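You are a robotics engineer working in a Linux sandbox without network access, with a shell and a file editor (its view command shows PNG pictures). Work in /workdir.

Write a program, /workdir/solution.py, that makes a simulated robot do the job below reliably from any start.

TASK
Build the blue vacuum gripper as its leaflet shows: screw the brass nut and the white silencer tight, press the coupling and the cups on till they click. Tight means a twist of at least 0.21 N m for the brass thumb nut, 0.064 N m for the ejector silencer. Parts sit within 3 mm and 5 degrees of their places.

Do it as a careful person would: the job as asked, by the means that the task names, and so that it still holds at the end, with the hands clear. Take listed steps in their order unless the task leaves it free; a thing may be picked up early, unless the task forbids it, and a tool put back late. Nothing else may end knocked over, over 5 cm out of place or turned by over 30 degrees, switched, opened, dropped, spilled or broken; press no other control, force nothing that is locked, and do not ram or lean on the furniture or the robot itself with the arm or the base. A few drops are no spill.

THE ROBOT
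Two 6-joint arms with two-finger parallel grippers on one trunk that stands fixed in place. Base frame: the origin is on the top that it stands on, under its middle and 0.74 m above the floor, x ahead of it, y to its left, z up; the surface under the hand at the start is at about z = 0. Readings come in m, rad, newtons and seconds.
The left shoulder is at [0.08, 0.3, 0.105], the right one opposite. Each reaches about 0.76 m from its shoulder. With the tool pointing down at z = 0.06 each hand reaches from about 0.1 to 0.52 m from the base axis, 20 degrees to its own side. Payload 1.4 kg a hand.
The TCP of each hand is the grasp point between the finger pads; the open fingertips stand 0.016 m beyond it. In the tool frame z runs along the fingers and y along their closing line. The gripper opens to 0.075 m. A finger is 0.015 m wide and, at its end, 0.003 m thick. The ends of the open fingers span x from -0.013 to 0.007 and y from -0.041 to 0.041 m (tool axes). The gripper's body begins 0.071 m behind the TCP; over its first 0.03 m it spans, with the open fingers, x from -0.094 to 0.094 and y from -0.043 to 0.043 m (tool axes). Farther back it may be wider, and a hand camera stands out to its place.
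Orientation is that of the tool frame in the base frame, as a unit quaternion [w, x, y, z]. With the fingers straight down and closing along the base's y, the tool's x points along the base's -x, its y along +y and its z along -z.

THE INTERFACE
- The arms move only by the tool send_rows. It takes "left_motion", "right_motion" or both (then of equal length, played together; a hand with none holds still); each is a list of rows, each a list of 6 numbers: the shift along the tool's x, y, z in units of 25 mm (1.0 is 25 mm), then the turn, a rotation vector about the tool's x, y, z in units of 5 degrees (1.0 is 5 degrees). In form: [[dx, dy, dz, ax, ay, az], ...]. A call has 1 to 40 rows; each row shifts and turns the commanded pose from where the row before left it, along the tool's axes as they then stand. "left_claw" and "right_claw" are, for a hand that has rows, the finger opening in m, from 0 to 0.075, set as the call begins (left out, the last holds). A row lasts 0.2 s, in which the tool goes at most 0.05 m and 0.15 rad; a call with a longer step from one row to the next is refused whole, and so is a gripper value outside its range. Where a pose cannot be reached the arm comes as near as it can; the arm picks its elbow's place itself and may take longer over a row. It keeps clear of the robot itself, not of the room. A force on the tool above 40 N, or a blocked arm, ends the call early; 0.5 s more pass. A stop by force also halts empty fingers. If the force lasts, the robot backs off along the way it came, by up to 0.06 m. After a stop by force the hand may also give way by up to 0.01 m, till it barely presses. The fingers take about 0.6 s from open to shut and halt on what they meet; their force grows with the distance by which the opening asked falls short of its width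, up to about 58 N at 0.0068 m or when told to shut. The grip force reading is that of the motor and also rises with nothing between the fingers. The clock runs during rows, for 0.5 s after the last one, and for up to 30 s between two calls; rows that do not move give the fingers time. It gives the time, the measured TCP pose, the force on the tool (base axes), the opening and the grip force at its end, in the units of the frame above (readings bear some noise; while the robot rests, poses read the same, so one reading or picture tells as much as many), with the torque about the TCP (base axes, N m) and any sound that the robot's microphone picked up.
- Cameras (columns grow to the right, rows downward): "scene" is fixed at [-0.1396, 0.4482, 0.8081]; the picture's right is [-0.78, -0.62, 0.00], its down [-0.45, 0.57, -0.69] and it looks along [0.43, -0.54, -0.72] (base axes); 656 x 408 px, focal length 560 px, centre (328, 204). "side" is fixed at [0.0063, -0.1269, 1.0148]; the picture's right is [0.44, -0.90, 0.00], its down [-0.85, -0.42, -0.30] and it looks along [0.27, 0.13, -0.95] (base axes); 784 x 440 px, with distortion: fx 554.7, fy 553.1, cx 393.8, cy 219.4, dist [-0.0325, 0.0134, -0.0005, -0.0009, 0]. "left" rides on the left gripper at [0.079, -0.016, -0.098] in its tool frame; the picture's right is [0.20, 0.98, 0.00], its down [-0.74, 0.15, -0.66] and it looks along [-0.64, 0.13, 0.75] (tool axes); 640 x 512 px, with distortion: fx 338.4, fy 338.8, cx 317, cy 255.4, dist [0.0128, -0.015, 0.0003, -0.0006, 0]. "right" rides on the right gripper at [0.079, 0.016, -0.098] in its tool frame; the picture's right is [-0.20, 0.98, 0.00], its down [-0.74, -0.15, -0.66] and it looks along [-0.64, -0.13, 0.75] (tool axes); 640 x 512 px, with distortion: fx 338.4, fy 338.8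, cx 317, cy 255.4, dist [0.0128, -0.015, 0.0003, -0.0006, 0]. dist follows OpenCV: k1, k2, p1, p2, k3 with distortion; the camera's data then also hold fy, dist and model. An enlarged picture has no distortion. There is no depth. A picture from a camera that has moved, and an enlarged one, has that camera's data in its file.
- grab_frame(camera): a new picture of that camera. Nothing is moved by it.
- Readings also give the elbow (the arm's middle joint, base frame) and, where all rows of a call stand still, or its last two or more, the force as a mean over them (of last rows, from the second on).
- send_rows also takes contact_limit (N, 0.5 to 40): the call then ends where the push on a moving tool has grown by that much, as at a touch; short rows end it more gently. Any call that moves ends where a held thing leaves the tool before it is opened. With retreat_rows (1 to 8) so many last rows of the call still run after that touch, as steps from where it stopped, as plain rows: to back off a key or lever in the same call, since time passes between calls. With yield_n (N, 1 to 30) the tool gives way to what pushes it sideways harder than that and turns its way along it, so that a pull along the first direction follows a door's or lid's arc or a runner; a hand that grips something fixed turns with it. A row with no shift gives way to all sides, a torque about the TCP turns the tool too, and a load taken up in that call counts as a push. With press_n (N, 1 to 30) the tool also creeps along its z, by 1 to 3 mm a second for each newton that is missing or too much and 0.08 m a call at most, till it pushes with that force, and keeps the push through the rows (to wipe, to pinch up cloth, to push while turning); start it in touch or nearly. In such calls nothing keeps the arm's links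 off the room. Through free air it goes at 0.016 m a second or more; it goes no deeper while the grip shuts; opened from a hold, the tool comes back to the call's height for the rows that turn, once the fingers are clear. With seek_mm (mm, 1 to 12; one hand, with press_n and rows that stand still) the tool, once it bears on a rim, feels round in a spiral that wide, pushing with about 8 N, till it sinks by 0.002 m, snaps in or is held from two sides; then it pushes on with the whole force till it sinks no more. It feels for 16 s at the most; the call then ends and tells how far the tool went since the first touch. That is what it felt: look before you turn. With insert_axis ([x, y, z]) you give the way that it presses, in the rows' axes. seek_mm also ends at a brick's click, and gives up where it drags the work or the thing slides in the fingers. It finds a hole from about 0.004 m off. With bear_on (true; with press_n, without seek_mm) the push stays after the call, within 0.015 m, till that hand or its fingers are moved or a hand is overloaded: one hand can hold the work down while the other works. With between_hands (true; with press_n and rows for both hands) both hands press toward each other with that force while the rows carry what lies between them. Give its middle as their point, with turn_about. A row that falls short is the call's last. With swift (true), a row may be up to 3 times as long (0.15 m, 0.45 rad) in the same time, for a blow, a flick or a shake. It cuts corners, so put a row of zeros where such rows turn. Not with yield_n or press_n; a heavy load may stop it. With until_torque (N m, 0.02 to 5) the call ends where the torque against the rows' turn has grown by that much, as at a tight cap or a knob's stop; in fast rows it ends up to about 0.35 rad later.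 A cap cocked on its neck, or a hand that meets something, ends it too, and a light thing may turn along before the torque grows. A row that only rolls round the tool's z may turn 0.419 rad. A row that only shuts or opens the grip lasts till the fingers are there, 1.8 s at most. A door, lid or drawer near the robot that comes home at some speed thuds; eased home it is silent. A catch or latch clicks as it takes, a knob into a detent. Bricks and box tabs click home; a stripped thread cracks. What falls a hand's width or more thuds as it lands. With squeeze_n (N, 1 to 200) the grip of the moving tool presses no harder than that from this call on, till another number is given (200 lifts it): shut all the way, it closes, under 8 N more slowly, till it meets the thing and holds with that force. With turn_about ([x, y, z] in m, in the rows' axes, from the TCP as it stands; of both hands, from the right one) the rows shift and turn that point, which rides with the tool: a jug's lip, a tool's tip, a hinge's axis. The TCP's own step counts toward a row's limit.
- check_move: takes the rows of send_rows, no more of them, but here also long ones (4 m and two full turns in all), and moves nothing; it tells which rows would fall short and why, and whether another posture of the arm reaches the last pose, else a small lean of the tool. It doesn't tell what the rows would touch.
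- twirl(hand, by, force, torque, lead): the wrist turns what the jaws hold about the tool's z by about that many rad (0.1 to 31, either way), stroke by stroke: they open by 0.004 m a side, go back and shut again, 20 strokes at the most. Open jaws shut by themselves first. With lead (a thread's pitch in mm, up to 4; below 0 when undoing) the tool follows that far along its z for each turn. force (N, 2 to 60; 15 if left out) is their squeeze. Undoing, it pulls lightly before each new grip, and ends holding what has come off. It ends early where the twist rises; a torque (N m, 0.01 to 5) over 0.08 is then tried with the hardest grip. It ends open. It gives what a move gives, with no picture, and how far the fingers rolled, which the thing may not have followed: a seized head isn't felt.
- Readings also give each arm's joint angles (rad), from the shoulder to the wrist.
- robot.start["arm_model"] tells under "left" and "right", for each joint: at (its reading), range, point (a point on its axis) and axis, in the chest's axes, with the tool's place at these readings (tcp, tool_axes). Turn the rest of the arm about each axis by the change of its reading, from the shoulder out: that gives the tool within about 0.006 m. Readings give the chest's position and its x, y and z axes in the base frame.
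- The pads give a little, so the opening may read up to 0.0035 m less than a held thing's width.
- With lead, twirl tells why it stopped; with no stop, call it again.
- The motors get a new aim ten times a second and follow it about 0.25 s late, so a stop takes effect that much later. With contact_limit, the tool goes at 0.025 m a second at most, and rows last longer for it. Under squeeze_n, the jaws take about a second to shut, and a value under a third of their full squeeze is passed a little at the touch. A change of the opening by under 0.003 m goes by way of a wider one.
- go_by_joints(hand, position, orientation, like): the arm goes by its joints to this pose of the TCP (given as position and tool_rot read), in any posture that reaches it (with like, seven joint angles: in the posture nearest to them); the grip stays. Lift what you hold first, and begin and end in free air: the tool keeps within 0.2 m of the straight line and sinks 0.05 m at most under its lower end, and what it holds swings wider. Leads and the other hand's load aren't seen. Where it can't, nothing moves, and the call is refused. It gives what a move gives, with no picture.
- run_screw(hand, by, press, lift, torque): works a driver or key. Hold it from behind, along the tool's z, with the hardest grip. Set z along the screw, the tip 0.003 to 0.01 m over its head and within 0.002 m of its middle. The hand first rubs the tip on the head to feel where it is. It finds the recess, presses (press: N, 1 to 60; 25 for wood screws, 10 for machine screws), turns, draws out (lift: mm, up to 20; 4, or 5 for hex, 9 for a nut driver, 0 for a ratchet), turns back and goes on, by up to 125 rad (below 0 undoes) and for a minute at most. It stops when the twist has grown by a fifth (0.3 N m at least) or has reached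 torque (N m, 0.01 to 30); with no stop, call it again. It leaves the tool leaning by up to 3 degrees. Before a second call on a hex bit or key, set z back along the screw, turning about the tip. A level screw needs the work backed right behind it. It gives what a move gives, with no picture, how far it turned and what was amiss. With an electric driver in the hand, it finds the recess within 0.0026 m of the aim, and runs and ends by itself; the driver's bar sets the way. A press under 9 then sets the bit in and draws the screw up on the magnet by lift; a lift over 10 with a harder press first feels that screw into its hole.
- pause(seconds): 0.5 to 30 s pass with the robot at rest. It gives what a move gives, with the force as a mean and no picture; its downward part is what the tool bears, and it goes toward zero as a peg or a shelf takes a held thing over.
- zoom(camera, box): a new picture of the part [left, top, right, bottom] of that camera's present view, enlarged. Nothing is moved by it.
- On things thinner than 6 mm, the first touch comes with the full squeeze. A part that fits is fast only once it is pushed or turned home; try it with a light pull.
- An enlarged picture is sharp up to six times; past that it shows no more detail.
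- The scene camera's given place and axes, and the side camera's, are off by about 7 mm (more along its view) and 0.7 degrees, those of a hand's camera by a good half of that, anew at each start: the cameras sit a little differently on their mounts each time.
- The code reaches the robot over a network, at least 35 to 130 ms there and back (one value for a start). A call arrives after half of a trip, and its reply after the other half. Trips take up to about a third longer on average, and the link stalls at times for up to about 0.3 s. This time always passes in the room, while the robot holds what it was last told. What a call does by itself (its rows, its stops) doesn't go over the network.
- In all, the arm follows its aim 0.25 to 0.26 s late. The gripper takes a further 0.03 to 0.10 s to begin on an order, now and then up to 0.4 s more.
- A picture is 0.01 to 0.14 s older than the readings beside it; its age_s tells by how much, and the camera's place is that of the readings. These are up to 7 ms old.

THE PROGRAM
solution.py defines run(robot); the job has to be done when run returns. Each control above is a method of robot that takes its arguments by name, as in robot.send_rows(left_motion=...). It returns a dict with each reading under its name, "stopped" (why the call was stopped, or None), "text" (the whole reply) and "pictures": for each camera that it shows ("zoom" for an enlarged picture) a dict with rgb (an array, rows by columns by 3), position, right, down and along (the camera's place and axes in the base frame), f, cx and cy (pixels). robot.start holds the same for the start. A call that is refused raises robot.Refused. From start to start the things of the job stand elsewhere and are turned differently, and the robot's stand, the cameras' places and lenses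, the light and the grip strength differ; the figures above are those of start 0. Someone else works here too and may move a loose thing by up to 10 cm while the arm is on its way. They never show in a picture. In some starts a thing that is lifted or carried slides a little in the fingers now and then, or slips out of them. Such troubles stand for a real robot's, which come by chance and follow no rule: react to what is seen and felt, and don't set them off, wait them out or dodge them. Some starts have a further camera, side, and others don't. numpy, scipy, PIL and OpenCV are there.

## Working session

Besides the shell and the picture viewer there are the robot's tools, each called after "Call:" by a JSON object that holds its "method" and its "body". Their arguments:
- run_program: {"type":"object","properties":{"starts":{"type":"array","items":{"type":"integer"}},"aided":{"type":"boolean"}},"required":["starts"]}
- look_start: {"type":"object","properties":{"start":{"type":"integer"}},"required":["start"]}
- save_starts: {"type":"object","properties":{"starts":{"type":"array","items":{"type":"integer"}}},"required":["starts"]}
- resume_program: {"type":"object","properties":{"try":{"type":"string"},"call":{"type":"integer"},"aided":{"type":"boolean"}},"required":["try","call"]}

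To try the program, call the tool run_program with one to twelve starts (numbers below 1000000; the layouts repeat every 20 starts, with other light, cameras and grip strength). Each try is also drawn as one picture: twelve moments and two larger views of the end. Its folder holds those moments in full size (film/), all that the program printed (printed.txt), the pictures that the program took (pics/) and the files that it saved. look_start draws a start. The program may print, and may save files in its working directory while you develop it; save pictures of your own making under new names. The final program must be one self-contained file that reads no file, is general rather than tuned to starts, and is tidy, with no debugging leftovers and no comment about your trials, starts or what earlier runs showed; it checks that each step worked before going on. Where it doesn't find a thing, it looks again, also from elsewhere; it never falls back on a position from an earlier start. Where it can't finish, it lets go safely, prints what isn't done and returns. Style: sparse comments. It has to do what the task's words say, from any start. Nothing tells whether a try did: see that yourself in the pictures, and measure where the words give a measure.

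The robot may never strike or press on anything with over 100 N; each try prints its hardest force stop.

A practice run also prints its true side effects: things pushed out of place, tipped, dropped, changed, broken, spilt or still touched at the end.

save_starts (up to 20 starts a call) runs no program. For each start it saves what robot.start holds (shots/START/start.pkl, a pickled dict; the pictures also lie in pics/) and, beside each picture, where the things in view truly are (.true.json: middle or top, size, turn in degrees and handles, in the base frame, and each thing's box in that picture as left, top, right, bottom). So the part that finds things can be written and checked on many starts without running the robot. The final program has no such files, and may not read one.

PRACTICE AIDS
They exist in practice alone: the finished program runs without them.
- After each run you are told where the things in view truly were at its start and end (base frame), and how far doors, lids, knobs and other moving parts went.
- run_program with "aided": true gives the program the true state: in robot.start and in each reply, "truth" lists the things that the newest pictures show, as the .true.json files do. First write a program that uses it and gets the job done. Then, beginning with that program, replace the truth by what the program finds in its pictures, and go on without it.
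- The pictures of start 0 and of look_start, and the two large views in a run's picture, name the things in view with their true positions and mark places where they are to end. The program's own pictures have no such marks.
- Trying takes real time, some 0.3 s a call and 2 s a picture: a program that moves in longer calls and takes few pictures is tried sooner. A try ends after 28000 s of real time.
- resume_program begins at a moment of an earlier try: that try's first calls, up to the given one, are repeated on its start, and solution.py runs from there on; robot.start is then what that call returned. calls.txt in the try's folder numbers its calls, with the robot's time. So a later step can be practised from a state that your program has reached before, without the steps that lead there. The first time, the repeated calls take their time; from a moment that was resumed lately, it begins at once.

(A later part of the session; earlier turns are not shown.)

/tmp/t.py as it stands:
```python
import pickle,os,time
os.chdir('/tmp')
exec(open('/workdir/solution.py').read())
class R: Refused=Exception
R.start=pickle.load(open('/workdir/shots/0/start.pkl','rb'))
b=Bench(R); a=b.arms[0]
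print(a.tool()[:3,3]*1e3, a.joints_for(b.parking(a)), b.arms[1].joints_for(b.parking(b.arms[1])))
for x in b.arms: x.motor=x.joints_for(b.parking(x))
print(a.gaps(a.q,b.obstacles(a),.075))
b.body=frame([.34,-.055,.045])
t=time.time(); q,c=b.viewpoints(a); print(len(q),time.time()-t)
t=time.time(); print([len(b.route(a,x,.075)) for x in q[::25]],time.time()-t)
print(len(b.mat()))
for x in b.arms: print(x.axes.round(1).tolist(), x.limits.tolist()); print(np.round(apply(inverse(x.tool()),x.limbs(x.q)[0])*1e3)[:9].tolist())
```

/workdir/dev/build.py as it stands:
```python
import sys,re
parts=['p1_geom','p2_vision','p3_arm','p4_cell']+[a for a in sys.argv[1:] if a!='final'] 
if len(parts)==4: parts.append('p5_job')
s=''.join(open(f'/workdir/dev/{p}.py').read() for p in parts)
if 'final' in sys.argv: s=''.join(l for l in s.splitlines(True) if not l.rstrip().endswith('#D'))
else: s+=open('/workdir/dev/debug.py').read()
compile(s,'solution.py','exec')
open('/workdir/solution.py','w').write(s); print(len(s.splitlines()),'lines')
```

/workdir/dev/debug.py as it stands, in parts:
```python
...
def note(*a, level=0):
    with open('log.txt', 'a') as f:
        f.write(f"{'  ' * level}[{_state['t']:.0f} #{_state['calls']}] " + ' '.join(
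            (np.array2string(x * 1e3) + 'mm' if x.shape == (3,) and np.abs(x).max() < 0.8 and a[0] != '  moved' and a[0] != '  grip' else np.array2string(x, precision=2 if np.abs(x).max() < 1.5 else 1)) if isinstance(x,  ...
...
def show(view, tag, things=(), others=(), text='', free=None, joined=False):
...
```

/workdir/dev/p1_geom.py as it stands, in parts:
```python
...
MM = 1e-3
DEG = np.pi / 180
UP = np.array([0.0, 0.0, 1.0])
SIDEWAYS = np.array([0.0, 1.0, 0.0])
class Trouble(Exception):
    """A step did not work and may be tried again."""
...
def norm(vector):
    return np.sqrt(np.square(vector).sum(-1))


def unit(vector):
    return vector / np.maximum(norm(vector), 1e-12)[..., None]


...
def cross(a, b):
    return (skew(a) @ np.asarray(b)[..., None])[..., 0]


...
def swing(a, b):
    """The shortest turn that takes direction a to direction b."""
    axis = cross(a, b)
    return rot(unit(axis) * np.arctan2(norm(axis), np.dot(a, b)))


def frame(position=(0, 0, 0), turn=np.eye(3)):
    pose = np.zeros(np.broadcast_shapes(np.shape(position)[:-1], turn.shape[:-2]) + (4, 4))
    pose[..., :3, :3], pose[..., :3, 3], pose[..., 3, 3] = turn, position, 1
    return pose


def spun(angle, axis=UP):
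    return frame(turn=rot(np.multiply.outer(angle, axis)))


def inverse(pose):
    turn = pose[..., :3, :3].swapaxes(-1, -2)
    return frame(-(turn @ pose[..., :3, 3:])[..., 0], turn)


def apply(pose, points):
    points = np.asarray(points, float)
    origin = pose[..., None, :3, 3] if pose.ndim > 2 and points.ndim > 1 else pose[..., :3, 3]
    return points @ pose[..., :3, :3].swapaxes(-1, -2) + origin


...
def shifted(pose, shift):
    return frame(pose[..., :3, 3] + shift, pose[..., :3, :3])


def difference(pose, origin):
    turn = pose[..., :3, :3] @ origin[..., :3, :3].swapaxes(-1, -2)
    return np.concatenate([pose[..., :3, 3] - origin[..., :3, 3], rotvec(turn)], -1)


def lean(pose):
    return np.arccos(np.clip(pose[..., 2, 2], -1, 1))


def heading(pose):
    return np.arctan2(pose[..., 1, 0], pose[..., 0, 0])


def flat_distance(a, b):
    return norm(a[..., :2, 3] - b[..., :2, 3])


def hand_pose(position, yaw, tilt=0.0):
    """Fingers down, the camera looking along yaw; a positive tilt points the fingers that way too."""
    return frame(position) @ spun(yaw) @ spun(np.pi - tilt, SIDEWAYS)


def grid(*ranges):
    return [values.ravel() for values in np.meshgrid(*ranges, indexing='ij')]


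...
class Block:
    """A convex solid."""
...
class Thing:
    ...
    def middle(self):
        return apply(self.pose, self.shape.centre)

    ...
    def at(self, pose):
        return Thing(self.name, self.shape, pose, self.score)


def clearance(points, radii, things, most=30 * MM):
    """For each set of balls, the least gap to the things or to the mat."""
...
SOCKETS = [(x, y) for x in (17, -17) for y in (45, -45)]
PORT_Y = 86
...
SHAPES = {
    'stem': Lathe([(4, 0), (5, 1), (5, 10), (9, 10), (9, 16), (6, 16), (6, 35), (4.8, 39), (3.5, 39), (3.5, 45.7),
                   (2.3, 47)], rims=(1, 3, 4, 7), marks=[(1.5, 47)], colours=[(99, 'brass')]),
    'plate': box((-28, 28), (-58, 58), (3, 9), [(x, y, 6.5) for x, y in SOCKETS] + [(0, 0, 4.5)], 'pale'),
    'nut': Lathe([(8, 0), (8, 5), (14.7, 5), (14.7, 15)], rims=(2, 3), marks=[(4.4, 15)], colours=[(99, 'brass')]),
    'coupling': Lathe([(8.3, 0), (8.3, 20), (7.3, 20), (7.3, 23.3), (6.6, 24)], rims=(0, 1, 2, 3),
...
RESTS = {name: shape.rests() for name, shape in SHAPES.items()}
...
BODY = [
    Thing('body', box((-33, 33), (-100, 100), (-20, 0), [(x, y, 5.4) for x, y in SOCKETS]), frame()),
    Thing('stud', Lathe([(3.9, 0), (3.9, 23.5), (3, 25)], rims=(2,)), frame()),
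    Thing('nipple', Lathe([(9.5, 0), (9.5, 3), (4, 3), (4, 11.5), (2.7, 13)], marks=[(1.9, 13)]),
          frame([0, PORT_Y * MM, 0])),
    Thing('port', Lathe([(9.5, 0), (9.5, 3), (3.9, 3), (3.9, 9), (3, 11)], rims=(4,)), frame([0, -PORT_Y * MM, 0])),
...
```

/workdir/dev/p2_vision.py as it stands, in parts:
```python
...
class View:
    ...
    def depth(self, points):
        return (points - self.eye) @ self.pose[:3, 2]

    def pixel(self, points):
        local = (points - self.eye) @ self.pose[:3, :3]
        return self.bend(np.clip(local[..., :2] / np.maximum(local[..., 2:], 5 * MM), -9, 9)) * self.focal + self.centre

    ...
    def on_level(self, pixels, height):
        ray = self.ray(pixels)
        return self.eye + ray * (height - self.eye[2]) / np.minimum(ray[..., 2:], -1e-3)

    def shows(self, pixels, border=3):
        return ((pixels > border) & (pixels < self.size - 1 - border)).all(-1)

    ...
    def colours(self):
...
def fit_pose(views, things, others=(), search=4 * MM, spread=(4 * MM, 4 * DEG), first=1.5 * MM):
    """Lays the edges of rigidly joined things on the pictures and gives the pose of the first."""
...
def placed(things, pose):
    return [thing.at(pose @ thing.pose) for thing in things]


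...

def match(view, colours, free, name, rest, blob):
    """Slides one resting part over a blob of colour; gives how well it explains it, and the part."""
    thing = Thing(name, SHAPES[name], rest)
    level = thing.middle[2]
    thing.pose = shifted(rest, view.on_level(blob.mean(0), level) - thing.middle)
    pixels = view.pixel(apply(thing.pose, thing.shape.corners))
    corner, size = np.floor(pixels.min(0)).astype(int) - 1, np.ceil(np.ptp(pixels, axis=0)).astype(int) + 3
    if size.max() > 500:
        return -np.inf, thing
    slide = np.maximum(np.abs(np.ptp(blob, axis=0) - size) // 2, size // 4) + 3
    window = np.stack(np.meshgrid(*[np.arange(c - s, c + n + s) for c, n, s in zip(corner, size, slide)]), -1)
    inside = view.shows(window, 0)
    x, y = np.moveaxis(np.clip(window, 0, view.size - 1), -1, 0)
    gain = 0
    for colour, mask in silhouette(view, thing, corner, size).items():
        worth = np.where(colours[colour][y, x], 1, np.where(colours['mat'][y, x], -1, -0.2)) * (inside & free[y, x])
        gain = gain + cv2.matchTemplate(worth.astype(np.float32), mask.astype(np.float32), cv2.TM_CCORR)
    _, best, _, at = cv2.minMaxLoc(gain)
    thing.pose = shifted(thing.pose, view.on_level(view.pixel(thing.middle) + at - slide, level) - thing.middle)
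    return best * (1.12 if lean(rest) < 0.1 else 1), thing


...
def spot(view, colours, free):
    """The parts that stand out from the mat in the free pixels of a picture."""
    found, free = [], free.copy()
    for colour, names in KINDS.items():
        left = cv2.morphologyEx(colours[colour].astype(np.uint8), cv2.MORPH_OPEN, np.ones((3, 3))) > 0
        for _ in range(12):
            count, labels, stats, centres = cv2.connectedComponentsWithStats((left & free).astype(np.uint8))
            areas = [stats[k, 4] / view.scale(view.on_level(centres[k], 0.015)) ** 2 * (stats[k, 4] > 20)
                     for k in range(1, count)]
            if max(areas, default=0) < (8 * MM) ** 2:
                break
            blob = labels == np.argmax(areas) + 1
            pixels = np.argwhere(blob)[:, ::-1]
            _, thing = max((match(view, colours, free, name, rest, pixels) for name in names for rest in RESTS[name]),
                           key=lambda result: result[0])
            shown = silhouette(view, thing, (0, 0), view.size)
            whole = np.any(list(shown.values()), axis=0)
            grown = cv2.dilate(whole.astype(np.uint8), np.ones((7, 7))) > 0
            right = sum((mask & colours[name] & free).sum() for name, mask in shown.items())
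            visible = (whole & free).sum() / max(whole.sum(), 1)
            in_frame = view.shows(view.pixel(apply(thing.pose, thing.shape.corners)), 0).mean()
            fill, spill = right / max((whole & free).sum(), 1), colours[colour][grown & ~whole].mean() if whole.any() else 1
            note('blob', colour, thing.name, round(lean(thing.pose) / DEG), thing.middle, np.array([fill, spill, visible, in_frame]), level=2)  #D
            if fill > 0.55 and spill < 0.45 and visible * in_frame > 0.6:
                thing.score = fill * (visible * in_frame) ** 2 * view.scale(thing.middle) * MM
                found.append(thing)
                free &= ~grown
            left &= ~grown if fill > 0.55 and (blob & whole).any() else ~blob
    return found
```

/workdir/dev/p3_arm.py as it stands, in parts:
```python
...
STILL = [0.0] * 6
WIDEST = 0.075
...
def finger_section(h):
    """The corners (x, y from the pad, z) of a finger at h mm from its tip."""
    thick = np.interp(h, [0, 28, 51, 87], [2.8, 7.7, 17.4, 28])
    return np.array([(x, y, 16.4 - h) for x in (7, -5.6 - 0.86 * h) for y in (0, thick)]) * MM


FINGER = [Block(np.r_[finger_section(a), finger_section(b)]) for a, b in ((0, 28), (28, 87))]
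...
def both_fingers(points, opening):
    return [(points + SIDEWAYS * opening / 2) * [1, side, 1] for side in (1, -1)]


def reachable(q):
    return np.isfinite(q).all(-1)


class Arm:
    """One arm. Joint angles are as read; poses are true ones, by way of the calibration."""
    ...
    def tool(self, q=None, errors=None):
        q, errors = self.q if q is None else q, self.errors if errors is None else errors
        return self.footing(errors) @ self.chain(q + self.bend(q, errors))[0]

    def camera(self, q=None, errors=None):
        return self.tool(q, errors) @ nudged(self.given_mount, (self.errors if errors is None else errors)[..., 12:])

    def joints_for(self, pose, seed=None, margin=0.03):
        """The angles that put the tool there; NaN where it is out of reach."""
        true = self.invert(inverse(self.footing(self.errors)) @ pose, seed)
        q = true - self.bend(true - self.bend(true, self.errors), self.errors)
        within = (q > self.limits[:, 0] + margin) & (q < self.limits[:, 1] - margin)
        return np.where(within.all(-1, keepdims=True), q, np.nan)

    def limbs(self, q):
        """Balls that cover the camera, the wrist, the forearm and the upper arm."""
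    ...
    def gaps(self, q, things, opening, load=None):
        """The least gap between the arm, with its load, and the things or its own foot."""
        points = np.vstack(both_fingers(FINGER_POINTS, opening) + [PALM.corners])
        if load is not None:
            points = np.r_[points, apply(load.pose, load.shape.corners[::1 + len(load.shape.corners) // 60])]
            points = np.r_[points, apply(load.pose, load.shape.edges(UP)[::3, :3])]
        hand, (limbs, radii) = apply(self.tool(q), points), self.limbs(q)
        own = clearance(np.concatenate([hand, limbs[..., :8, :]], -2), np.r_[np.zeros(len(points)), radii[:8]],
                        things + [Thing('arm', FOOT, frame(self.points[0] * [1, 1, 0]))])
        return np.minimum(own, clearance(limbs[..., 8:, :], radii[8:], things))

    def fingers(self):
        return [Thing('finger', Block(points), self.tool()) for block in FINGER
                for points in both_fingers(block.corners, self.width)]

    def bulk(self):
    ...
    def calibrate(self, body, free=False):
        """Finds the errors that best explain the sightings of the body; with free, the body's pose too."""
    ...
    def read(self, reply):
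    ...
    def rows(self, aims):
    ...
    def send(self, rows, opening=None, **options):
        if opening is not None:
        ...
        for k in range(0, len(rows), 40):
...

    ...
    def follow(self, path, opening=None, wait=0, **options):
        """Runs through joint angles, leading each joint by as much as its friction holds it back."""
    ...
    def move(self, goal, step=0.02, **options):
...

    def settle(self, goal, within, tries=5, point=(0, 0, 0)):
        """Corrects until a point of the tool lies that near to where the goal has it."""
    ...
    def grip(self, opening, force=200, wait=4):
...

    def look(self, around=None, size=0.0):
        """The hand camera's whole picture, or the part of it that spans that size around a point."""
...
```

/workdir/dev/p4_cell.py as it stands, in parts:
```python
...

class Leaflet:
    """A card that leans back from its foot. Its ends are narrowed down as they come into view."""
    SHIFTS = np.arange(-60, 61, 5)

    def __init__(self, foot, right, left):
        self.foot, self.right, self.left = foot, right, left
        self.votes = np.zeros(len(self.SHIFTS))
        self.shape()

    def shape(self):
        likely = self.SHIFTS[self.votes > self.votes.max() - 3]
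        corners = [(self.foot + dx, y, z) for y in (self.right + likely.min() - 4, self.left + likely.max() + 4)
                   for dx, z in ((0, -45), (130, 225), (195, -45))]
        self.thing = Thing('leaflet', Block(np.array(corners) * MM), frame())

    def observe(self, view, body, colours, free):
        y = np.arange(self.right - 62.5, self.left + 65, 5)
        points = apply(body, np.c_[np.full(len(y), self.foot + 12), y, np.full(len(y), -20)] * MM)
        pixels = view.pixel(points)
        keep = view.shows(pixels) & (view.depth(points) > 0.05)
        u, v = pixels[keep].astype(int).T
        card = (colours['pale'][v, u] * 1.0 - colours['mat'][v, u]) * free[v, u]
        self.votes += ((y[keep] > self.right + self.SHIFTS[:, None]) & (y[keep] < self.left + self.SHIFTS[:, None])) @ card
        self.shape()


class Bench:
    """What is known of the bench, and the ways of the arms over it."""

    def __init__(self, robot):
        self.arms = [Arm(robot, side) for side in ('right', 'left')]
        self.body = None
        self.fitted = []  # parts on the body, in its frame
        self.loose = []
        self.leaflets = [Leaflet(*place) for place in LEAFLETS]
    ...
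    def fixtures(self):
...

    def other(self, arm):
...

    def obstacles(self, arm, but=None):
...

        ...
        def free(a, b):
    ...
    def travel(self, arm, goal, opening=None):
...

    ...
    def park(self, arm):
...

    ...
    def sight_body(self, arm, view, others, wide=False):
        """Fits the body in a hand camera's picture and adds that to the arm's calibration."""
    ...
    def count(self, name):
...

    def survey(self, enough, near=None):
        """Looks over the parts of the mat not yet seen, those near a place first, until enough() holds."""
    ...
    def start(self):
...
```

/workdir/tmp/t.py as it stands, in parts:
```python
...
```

View /tmp/v.png

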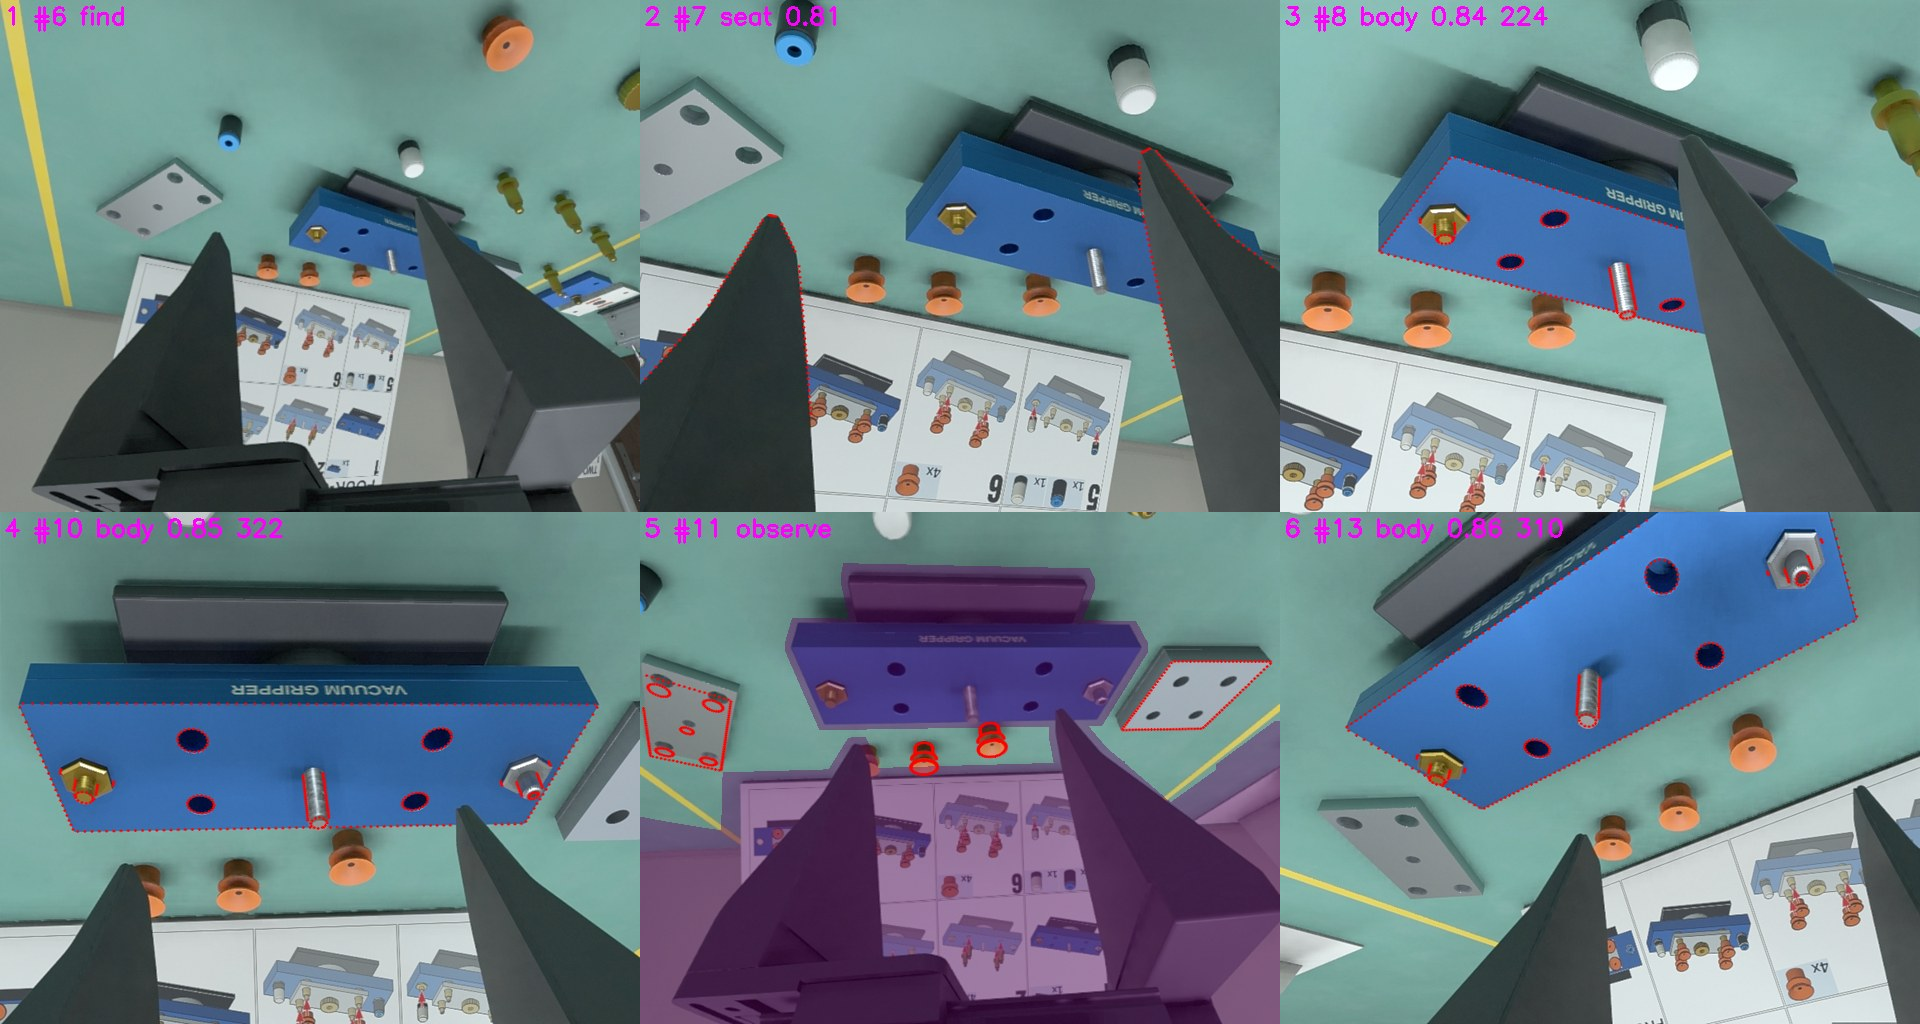

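```bash
cd /workdir && python - <<'E'
s=open('dev/p3_arm.py').read()
s=s.replace("clearance(limbs[..., 8:, :], radii[8:], things))","clearance(limbs[..., 8:-2, :], radii[8:-2], things))")
s=s.replace('''    def fingers(self):
        return [Thing('finger', Block(points), self.tool()) for block in FINGER
                for points in both_fingers(block.corners, self.width)]
''','''    def fingers(self, tool=None):
        return [Thing('finger', Block(points), self.tool() if tool is None else tool) for block in FINGER
                for points in both_fingers(block.corners, self.width)]
''')
open('dev/p3_arm.py','w').write(s)

s=open('dev/p4_cell.py').read()
a=s.index('class Leaflet'); b=s.index('class Bench')
s=s[:a]+'''class Leaflet:
    """A card that leans back from its foot. Where it stands is narrowed down as it comes into view."""
    SHIFTS = np.array(grid(np.arange(-28, 29, 4), np.arange(-60, 61, 5), [0])).T * MM

    def __init__(self, foot, right, left):
        self.corners = np.array([(foot + dx, y, z) for y in (right, left) for dx, z in ((0, -45), (130, 225), (195, -45))]) * MM
        steps = np.arange(3, 40, 6)
        face = [(foot + 5, y, -35, 1) for y in np.linspace(right + 10, left - 10, 20)]
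        front = [(foot - 8, y, -45, -1) for y in np.linspace(right + 10, left - 10, 20)]
        ends = [(foot + 10, end + way * side * step, -25, side) for end, way in ((right, 1), (left, -1))
                for side in (1, -1) for step in steps]
        marks = np.array(face + front + ends, float)
        self.marks, self.pale = marks[:, :3] * MM + self.SHIFTS[:, None], marks[:, 3]
        self.votes = np.zeros(len(self.SHIFTS))
        self.update()

    def update(self):
        likely = self.SHIFTS[self.votes > self.votes.max() - 3]
        margins = np.array(grid([likely[:, 0].min() - 5 * MM], [likely[:, 1].min() - 4 * MM, likely[:, 1].max() + 4 * MM], [0])).T
        self.thing = Thing('leaflet', Block((self.corners + margins[:, None]).reshape(-1, 3)), frame())

    def observe(self, view, body, colours, free):
        points = apply(body, self.marks)
        pixels = view.pixel(points)
        u, v = np.moveaxis(np.clip(pixels, 0, view.size - 1).astype(int), -1, 0)
        seen = view.shows(pixels) & (view.depth(points) > 0.05) & free[v, u]
        self.votes -= (seen & np.where(self.pale > 0, colours['mat'][v, u], colours['pale'][v, u])).sum(1)
        self.update()


'''+s[b:]
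open('dev/p4_cell.py','w').write(s)

s=open('dev/p2_vision.py').read()
s=s.replace('''def match(view, colours, free, name, rest, blob):
    """Slides one resting part over a blob of colour; gives how well it explains it, and the part."""
    thing = Thing(name, SHAPES[name], rest)
    level = thing.middle[2]
    thing.pose = shifted(rest, view.on_level(blob.mean(0), level) - thing.middle)
''','''def match(view, colours, free, thing, middle, extent):
    """Slides a resting part over a blob of colour; gives how well it explains it, and where."""
    level = thing.middle[2]
    thing = thing.at(shifted(thing.pose, view.on_level(middle, level) - thing.middle))
''').replace("np.abs(np.ptp(blob, axis=0) - size) // 2","np.abs(extent - size) // 2").replace("(1.12 if lean(rest) < 0.1 else 1)","(1.12 if lean(thing.pose) < 0.1 else 1)")
s=s.replace('''            _, thing = max((match(view, colours, free, name, rest, pixels) for name in names for rest in RESTS[name]),
                           key=lambda result: result[0])
''','''            extent = np.ptp(pixels, axis=0)
            tries = [match(view, colours, free, Thing(name, SHAPES[name], rest), pixels.mean(0), extent)
                     for name in names for rest in RESTS[name]]
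            tries = [match(view, colours, free, thing, view.pixel(thing.middle), extent)
                     for _, thing in sorted(tries, key=lambda result: -result[0])[:8]]
            thing = max(tries, key=lambda result: result[0])[1]
''')
s=s.replace('''                free &= ~grown
            left &= ~grown if fill > 0.55 and (blob & whole).any() else ~blob
''','''                free &= ~grown
            if thing not in found or not (blob & whole).any():
                left &= ~blob
''')
open('dev/p2_vision.py','w').write(s)
E
cat > dev/p5_job.py <<'E'


# ---------------------------------------------------------------- the job

@dataclass
class Kind:
    grip: float  # height on the part where the pads close, mm
    width: float  # its width there, mm
    entry: float  # how far over its seat it first meets its mate, mm
    seats: list  # where its foot ends up on the body, mm
    tilt: float = 31  # how far the hand may lean while fitting it, degrees


PART = {
    'stem': Kind(26, 12, 10, [(x, y, -10) for x, y in SOCKETS]),
    'plate': Kind(8.5, 56, 34, [(0, 0, 3)]),
    'nut': Kind(10.5, 29.4, 13, [(0, 0, 12)], tilt=1),
    'coupling': Kind(13, 16.6, 10, [(0, PORT_Y, 3)]),
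    'silencer': Kind(19, 17, 8, [(0, -PORT_Y, 3)], tilt=1),
    'cup': Kind(19, 26, 8, [(x, y, 29) for x, y in SOCKETS]),
}
PAD = np.array([0.7, 0, 9]) * MM  # the middle of the pads' ends, in the tool frame
HOVER = 7 * MM


@dataclass
class Plan:
    cost: float
    arm: Arm
    grasp: np.ndarray
    rise: float
    goal: np.ndarray
    seat: int = None


class Job(Bench):

    # -- planning

    def opening(self, name):
        return min(PART[name].width * MM + 14 * MM, WIDEST)

    def rate(self, arm, tools, rise, things, opening, load=None):
        """The cost of working at each of these tool poses, coming from that far above."""
        cost = np.full(len(tools), np.inf)
        q = arm.joints_for(shifted(tools[:, None], np.outer([0, 0.5, 1], UP) * rise), margin=0.04)
        ok = np.flatnonzero(reachable(q).all(1))
        if len(ok):
            gap = arm.gaps(q[ok], things, opening, load).min(1)
            spare = np.minimum(q[ok] - arm.limits[:, 0], arm.limits[:, 1] - q[ok]).min(1)
            cost[ok] = np.where(gap > 1.5 * MM, 12 * MM / gap.clip(MM, 14 * MM) + 0.15 * q[ok, 0, 5] ** 2
                                + 0.1 / spare.min(1).clip(0.04, 0.2), np.inf)
        return cost

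    def grasps(self, thing, tilts):
        """Tool poses for taking the part where it lies."""
        point, axis = apply(thing.pose, UP * PART[thing.name].grip * MM), thing.pose[:3, 2]
        if thing.name == 'plate':
            yaws = heading(thing.pose) + np.array([-90, 90]) * DEG
        elif abs(axis[2]) < 0.7:
            yaws = np.arctan2(axis[1], axis[0]) + np.array([0, np.pi])
        else:
            yaws = np.arange(-180, 180, 15) * DEG
        tools = hand_pose(point, *grid(yaws, np.array(tilts) * DEG)) @ frame(-PAD)
        low = apply(tools, finger_section(0))[..., 2].min(1)
        return shifted(tools, np.outer(np.maximum(1.5 * MM - low, 0), UP))

    def placings(self, name, target, hold):
        spins = np.array([0, np.pi]) if name == 'plate' else np.arange(0, 360, 15) * DEG
        return target @ spun(spins) @ inverse(hold)

    def seat_pose(self, name, seat):
        return self.body @ frame(np.array(PART[name].seats[seat]) * MM)

    def free_seats(self, name):
        return [k for k in range(len(PART[name].seats)) if not any(
            thing.name == name and flat_distance(self.body @ thing.pose, self.seat_pose(name, k)) < 10 * MM
            for thing in self.fitted)]

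    def best_placing(self, arm, name, hold, seats):
        """The cheapest (cost, tool pose, seat) for fitting a part that is held so."""
        kind, options = PART[name], []
        for seat in seats:
            tools = self.placings(name, self.seat_pose(name, seat), hold)
            cost = self.rate(arm, tools, kind.entry * MM + HOVER, self.obstacles(arm), kind.width * MM + 8 * MM)
            options.append((cost.min(), tools[cost.argmin()], seat))
        return min(options, key=lambda option: option[0])

    def plan(self, thing):
        """The best way to take a part straight to a seat, or None."""
        kind, best = PART[thing.name], None
        for arm in self.arms:
            for tilt in (0, 10, 20, 30):
                if tilt > kind.tilt or best is not None and best.cost < 2 + tilt / 10:
                    continue
                tools = self.grasps(thing, [tilt])
                rise = thing.top + 10 * MM - apply(tools[0], finger_section(0))[:, 2].min()
                things = [other for other in self.obstacles(arm, thing) if other.name not in ('arm', 'finger', 'camera')]
                cost = self.rate(arm, tools, rise, things, self.opening(thing.name))
                if np.isfinite(cost.min()):
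                    grasp = tools[cost.argmin()]
                    more, goal, seat = self.best_placing(arm, thing.name, inverse(grasp) @ thing.pose, self.free_seats(thing.name))
                    total = cost.min() + more + tilt / 10
                    if np.isfinite(total) and (best is None or total < best.cost):
                        best = Plan(total, arm, grasp, rise, goal, seat)
        return best

    # -- taking a part

    def refine(self, arm, thing):
        """Fits a resting part in an enlarged picture; false if it isn't there."""
        view = arm.look(thing.middle, 2 * thing.shape.reach + 0.025)
        others = arm.fingers() + [other for other in self.fixtures() + self.loose if other is not thing]
        turn = 6 * DEG if thing.name == 'plate' or 0.5 < lean(thing.pose) < 2.6 else 1e-4
        spread = (5 * MM, 5 * MM, 2 * MM, 0.7 * DEG, 0.7 * DEG, turn)
        fit = fit_pose([view], [thing], others, 6 * MM, spread, 3 * MM if turn > DEG else 1.5 * MM)
        fit = fit_pose([view], [thing.at(fit.pose)], others, 0, spread, 1 * MM)
        show(view, 'part', [thing.at(fit.pose)], others, f'{fit.support:.2f}')  #D
        note('part', thing.name, round(fit.support, 2), fit.count, fit.pose[:3, 3], difference(fit.pose, thing.pose) * 1e3, 'axis', fit.pose[:2, 2] * 1e3)  #D
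        if fit.support > 0.4:
            thing.pose, thing.score = fit.pose, 4.0
        return fit.support > 0.4

    def pick(self, thing, plan):
        arm, opening = plan.arm, self.opening(thing.name)
        hold = inverse(plan.grasp) @ thing.pose
        self.park(self.other(arm))
        self.travel(arm, arm.joints_for(shifted(plan.grasp, UP * plan.rise)), opening)
        before = thing.middle
        self.observe(arm, arm.look())
        if thing not in self.loose or norm(thing.middle - before) > 15 * MM or not self.refine(arm, thing):
            raise Trouble(f'the {thing.name} is not where it was seen')
        grasp = thing.pose @ inverse(hold)
        if thing.name != 'plate':
            grasp = shifted(plan.grasp, thing.middle - before)
        arm.settle(shifted(grasp, UP * plan.rise), 1.5 * MM)
        arm.move(grasp, step=0.012)
        arm.settle(grasp, 0.7 * MM)
        self.refine(arm, thing)  #D
        note('in tool', difference(inverse(arm.tool()) @ thing.pose, hold) * 1e3)  #D
        arm.grip(0, 25, wait=7)
        if abs(arm.width - PART[thing.name].width * MM + 1.5 * MM) > 3.5 * MM:
            arm.grip(opening)
            arm.move(shifted(grasp, UP * plan.rise))
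            raise Trouble(f'the fingers missed the {thing.name}')
        hold = inverse(arm.tool()) @ thing.pose
        self.loose.remove(thing)
        arm.held = thing.at(self.centred(thing.name, hold))
        arm.move(shifted(arm.tool(), UP * 0.02), step=0.01)
        self.see_held(arm, arm.look(apply(arm.tool(), arm.held.middle), 2 * thing.shape.reach + 0.02))

    def centred(self, name, hold):
        """The pose in the hand that the closing pads leave a part in."""
        point = apply(hold, UP * PART[name].grip * MM)
        if name == 'plate':
            turn = swing(hold[:3, 0], SIDEWAYS * np.sign(hold[1, 0])) @ hold[:3, :3]
        else:
            axis = unit(hold[:3, 2] * [1, 0, 1])
            turn = np.c_[cross(SIDEWAYS, axis), SIDEWAYS, axis]
        return frame(point * [1, 0, 1], turn) @ frame(-UP * PART[name].grip * MM)

    def see_held(self, arm, view):
        """Fits the held part in a picture, in the tool frame."""
        world, view.pose = view.pose, inverse(arm.tool()) @ view.pose
        fingers = arm.fingers(frame())
        spread = (2 * MM, 0.3 * MM, 2 * MM, 0.5 * DEG, 3 * DEG, 0.3 * DEG)
        fit = fit_pose([view], [arm.held], fingers, 0, spread, 1.5 * MM)
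        show(view, 'held', [arm.held.at(fit.pose)], fingers, f'{fit.support:.2f}')  #D
        note('held', arm.held.name, round(fit.support, 2), fit.count, fit.pose[:3, 3], difference(fit.pose, arm.held.pose) * 1e3, 'axis', fit.pose[:2, 2] * 1e3)  #D
        view.pose = world
        if fit.support > 0.4:
            arm.held = arm.held.at(fit.pose)
        return fit.support > 0.4

    # -- fitting a part

    def align(self, arm, seat, rise):
        """Brings the held part to that height over its seat, by eye; gives the tool pose that seats it."""
        name = arm.held.name
        local = frame(np.array(PART[name].seats[seat]) * MM)
        for _ in range(5):
            view = arm.look(apply(self.body @ local, UP * 0.015), 0.15 if name == 'plate' else 0.085)
            self.see_held(arm, view)
            if self.sight_body(arm, view, [arm.held.at(arm.tool() @ arm.held.pose)]) is None:
                raise Trouble('the body was not recognised')
            arm.calibrate(self.body)
            seen = arm.camera() @ arm.sightings[-1][1] @ local
            part = arm.tool() @ arm.held.pose
            spin = heading(inverse(self.body) @ part)
            spin = np.round(spin / np.pi) * np.pi if name == 'plate' else spin
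            target = frame(seen[:3, 3], self.body[:3, :3]) @ spun(spin)
            miss = difference(part, shifted(target, UP * rise))
            note('align', name, miss * 1e3, 'seen-nominal', seen[:3, 3] - apply(self.body, local[:3, 3]))  #D
            goal = target @ inverse(arm.held.pose)
            if norm(miss[:2]) < 0.5 * MM and abs(miss[2]) < 2 * MM and norm(miss[3:]) < 1 * DEG:
                break
            arm.move(shifted(goal, UP * rise), step=0.01)
            arm.settle(shifted(goal, UP * rise), 0.35 * MM, point=arm.held.pose[:3, 3])
        return goal

    def release(self, arm, rise):
        arm.grip(min(arm.width + 9 * MM, WIDEST), wait=3)
        arm.held = None
        arm.move(shifted(arm.tool(), UP * rise), step=0.012)

    def inspect(self, arm, name, seat):
        """How the part lies on its seat: its pose in the body's frame and the fit's support."""
        local = frame(np.array(PART[name].seats[seat]) * MM)
        thing = Thing(name, SHAPES[name], self.body @ local)
        view = arm.look(thing.middle, 0.15 if name == 'plate' else 0.085)
        body = self.sight_body(arm, view, [thing])
        body = self.body if body is None else body
        others = arm.fingers() + placed(BODY[:1] + self.fitted, body)
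        fit = fit_pose([view], [thing.at(body @ local)], others, 4 * MM, (1 * MM, 1 * MM, 5 * MM, 2 * DEG, 2 * DEG, DEG), 1.5 * MM)
        show(view, 'fitted', [thing.at(fit.pose)], others, f'{fit.support:.2f}')  #D
        note('FITTED', name, seat, round(fit.support, 2), difference(inverse(body) @ fit.pose, local) * 1e3)  #D
        return inverse(body) @ fit.pose, fit.support

    def fit_part(self, name):
        self.survey(lambda: self.count(name) >= len(PART[name].seats))
        plans = [(self.plan(thing), thing) for thing in self.loose if thing.name == name]
        note('plans', [(round(p.cost, 1), p.arm.side, round(180 - lean(p.grasp) / DEG), p.seat) if p else None for p, _ in plans])  #D
        plan, thing = max([pair for pair in plans if pair[0]], key=lambda pair: pair[0].cost)
        arm, kind = plan.arm, PART[name]
        self.pick(thing, plan)
        _, goal, seat = self.best_placing(arm, name, arm.held.pose, [plan.seat])
        self.travel(arm, arm.joints_for(shifted(goal, UP * (kind.entry * MM + HOVER))))
        goal = self.align(arm, seat, kind.entry * MM + 3 * MM)
        if name in ('nut', 'silencer'):
            return self.screw(arm, name, seat, goal)
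        rise = kind.entry * MM + 3 * MM
        for z in list(np.arange(rise - 5 * MM, 0, -4 * MM)) + [0, -2 * MM, -4 * MM] + ([-6 * MM, -9 * MM, -12 * MM] if name in ('cup', 'coupling') else []):
            if z > 0 or arm.tool()[2, 3] - goal[2, 3] > 0.3 * MM or z > -5 * MM:
                arm.aim_to(shifted(goal, UP * z))
                note('push', z * 1e3, difference(arm.tool(), goal) * 1e3, 'F', arm.force * 1.0001, arm.reply['stopped'], arm.reply.get('sounds'))  #D
        arm.aim_to(arm.tool())
        self.release(arm, 0.03)
        pose, support = self.inspect(arm, name, seat)
        self.fitted.append(Thing(name, SHAPES[name], frame(np.array(kind.seats[seat]) * MM)))

    def screw(self, arm, name, seat, goal):
        raise Trouble('stop here')


def aim_to(self, goal):
    q = self.joints_for(goal, self.q, margin=0.003)
    last = getattr(self, 'last', None)
    if last is None or last[1] is not self.aim:
        self.follow([q], wait=1)
    else:
        aim = self.aim + q - last[0]
        self.send(self.rows([aim]) + [STILL] * 2)
        self.aim = aim
    self.last = (q, self.aim)
Arm.aim_to = aim_to


def run(robot):
    job = Job(robot)
    job.start()
    want = dict(stem=4, cup=4, plate=1, nut=1, coupling=1, silencer=1, rack=1)
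    print(job.survey(lambda: all(job.count(k) >= n for k, n in want.items())))
    for t in job.loose: note('LOOSE', t.name, t.middle, lean(t.pose) / DEG, heading(t.pose) / DEG, t.score)
    for c in job.leaflets: note('card', c.thing.shape.corners.min(0) * 1e3, c.thing.shape.corners.max(0) * 1e3)
    for name in ['stem'] * 4 + ['plate', 'nut']:
        job.fit_part(name)
E
python dev/build.py; python /tmp/t.py | head -4 | cut -c1-200
```

```text
1492 lines
[ 398.7 -295.2  123.9] [-0.2 -0.4  1.9  1.5  1.6  0. ] [-0.2 -0.4  1.9  1.5  1.6  0. ]
0.03
411 0.8929383754730225
[2, 2, 2, 2, 2, 2, 2, 2, 2, 2, 2, 2, 2, 2, 2, 2, 2] 1.7944223880767822
```

Call:
{"method": "run_program", "body": {"starts": [0]}}

```text
start 0: the program ran to its end; ended at 330 s after 250 calls; force stops 0; side effects: none; picture: runs/010_start0/film.png
truly, at the start (base frame, m): cup stem middle [0.329, 0.22, 0.024], turned -32.0 degrees; cup stem middle [0.233, 0.092, 0.024], turned 35.0 degrees; cup stem middle [0.248, 0.187, 0.024], turned -68.0 degrees; cup stem middle [0.238, 0.01, 0.024], turned 177.0 degrees; clamp plate middle [0.411, -0.278, 0.005], turned -31.0 degrees; brass thumb nut middle [0.128, 0.021, 0.008], turned 23.0 degrees; ejector silencer middle [0.252, -0.095, 0.015], turned -82.0 degrees; hose coupling middle [0.294, -0.238, 0.012], turned 178.0 degrees; suction cup middle [0.437, -0.023, 0.012], turned 27.0 degrees; suction cup middle [0.463, -0.087, 0.012], turned 170.0 degrees; suction cup middle [0.154, -0.104, 0.012], turned 117.0 degrees; suction cup middle [0.466, -0.143, 0.012], turned -65.0 degrees; blue pump head middle [0.36, 0.32, 0.013], turned -90.0 degrees; inlet filter middle [0.465, 0.33, 0.02], turned -90.0 degrees; valve plate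 middle [0.36, 0.408, 0.005], turned -90.0 degrees; pump diaphragm middle [0.468, 0.405, 0.007], turned -90.0 degrees
truly, at the end (base frame, m): cup stem middle [0.346, 0.007, 0.052], turned 126.0 degrees; cup stem middle [0.357, -0.01, 0.056], turned 146.0 degrees; cup stem middle [0.347, -0.083, 0.052], turned 137.0 degrees; cup stem middle [0.323, -0.1, 0.056], turned 176.0 degrees; clamp plate middle [0.411, -0.278, 0.005], turned -31.0 degrees; brass thumb nut middle [0.128, 0.021, 0.008], turned 23.0 degrees; ejector silencer middle [0.252, -0.095, 0.015], turned -82.0 degrees; hose coupling middle [0.294, -0.238, 0.012], turned 178.0 degrees; suction cup middle [0.437, -0.023, 0.012], turned 27.0 degrees; suction cup middle [0.463, -0.087, 0.012], turned 170.0 degrees; suction cup middle [0.154, -0.104, 0.012], turned 117.0 degrees; suction cup middle [0.466, -0.143, 0.012], turned -65.0 degrees; gripper body middle [0.34, -0.055, 0.035], turned -90.0 degrees; green lens middle [0.17, -0.455, 0.028], turned -90.0 degrees; vacuum gripper leaflet middle [0.613, -0.078, 0.133], turned -90.0 degrees; red bulb middle [0.08, -0.455, 0.014], turned -90.0 degrees
True
Traceback (most recent call last):
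  File "solution.py", line 1489, in run
    try: _run(Spy(robot))
         ~~~~^^^^^^^^^^^^
  File "solution.py", line 1449, in run
    job.fit_part(name)
    ~~~~~~~~~~~~^^^^^^
  File "solution.py", line 1406, in fit_part
    plan, thing = max([pair for pair in plans if pair[0]], key=lambda pair: pair[0].cost)
                  ~~~^^^^^^^^^^^^^^^^^^^^^^^^^^^^^^^^^^^^^^^^^^^^^^^^^^^^^^^^^^^^^^^^^^^^
ValueError: max() iterable argument is empty
```

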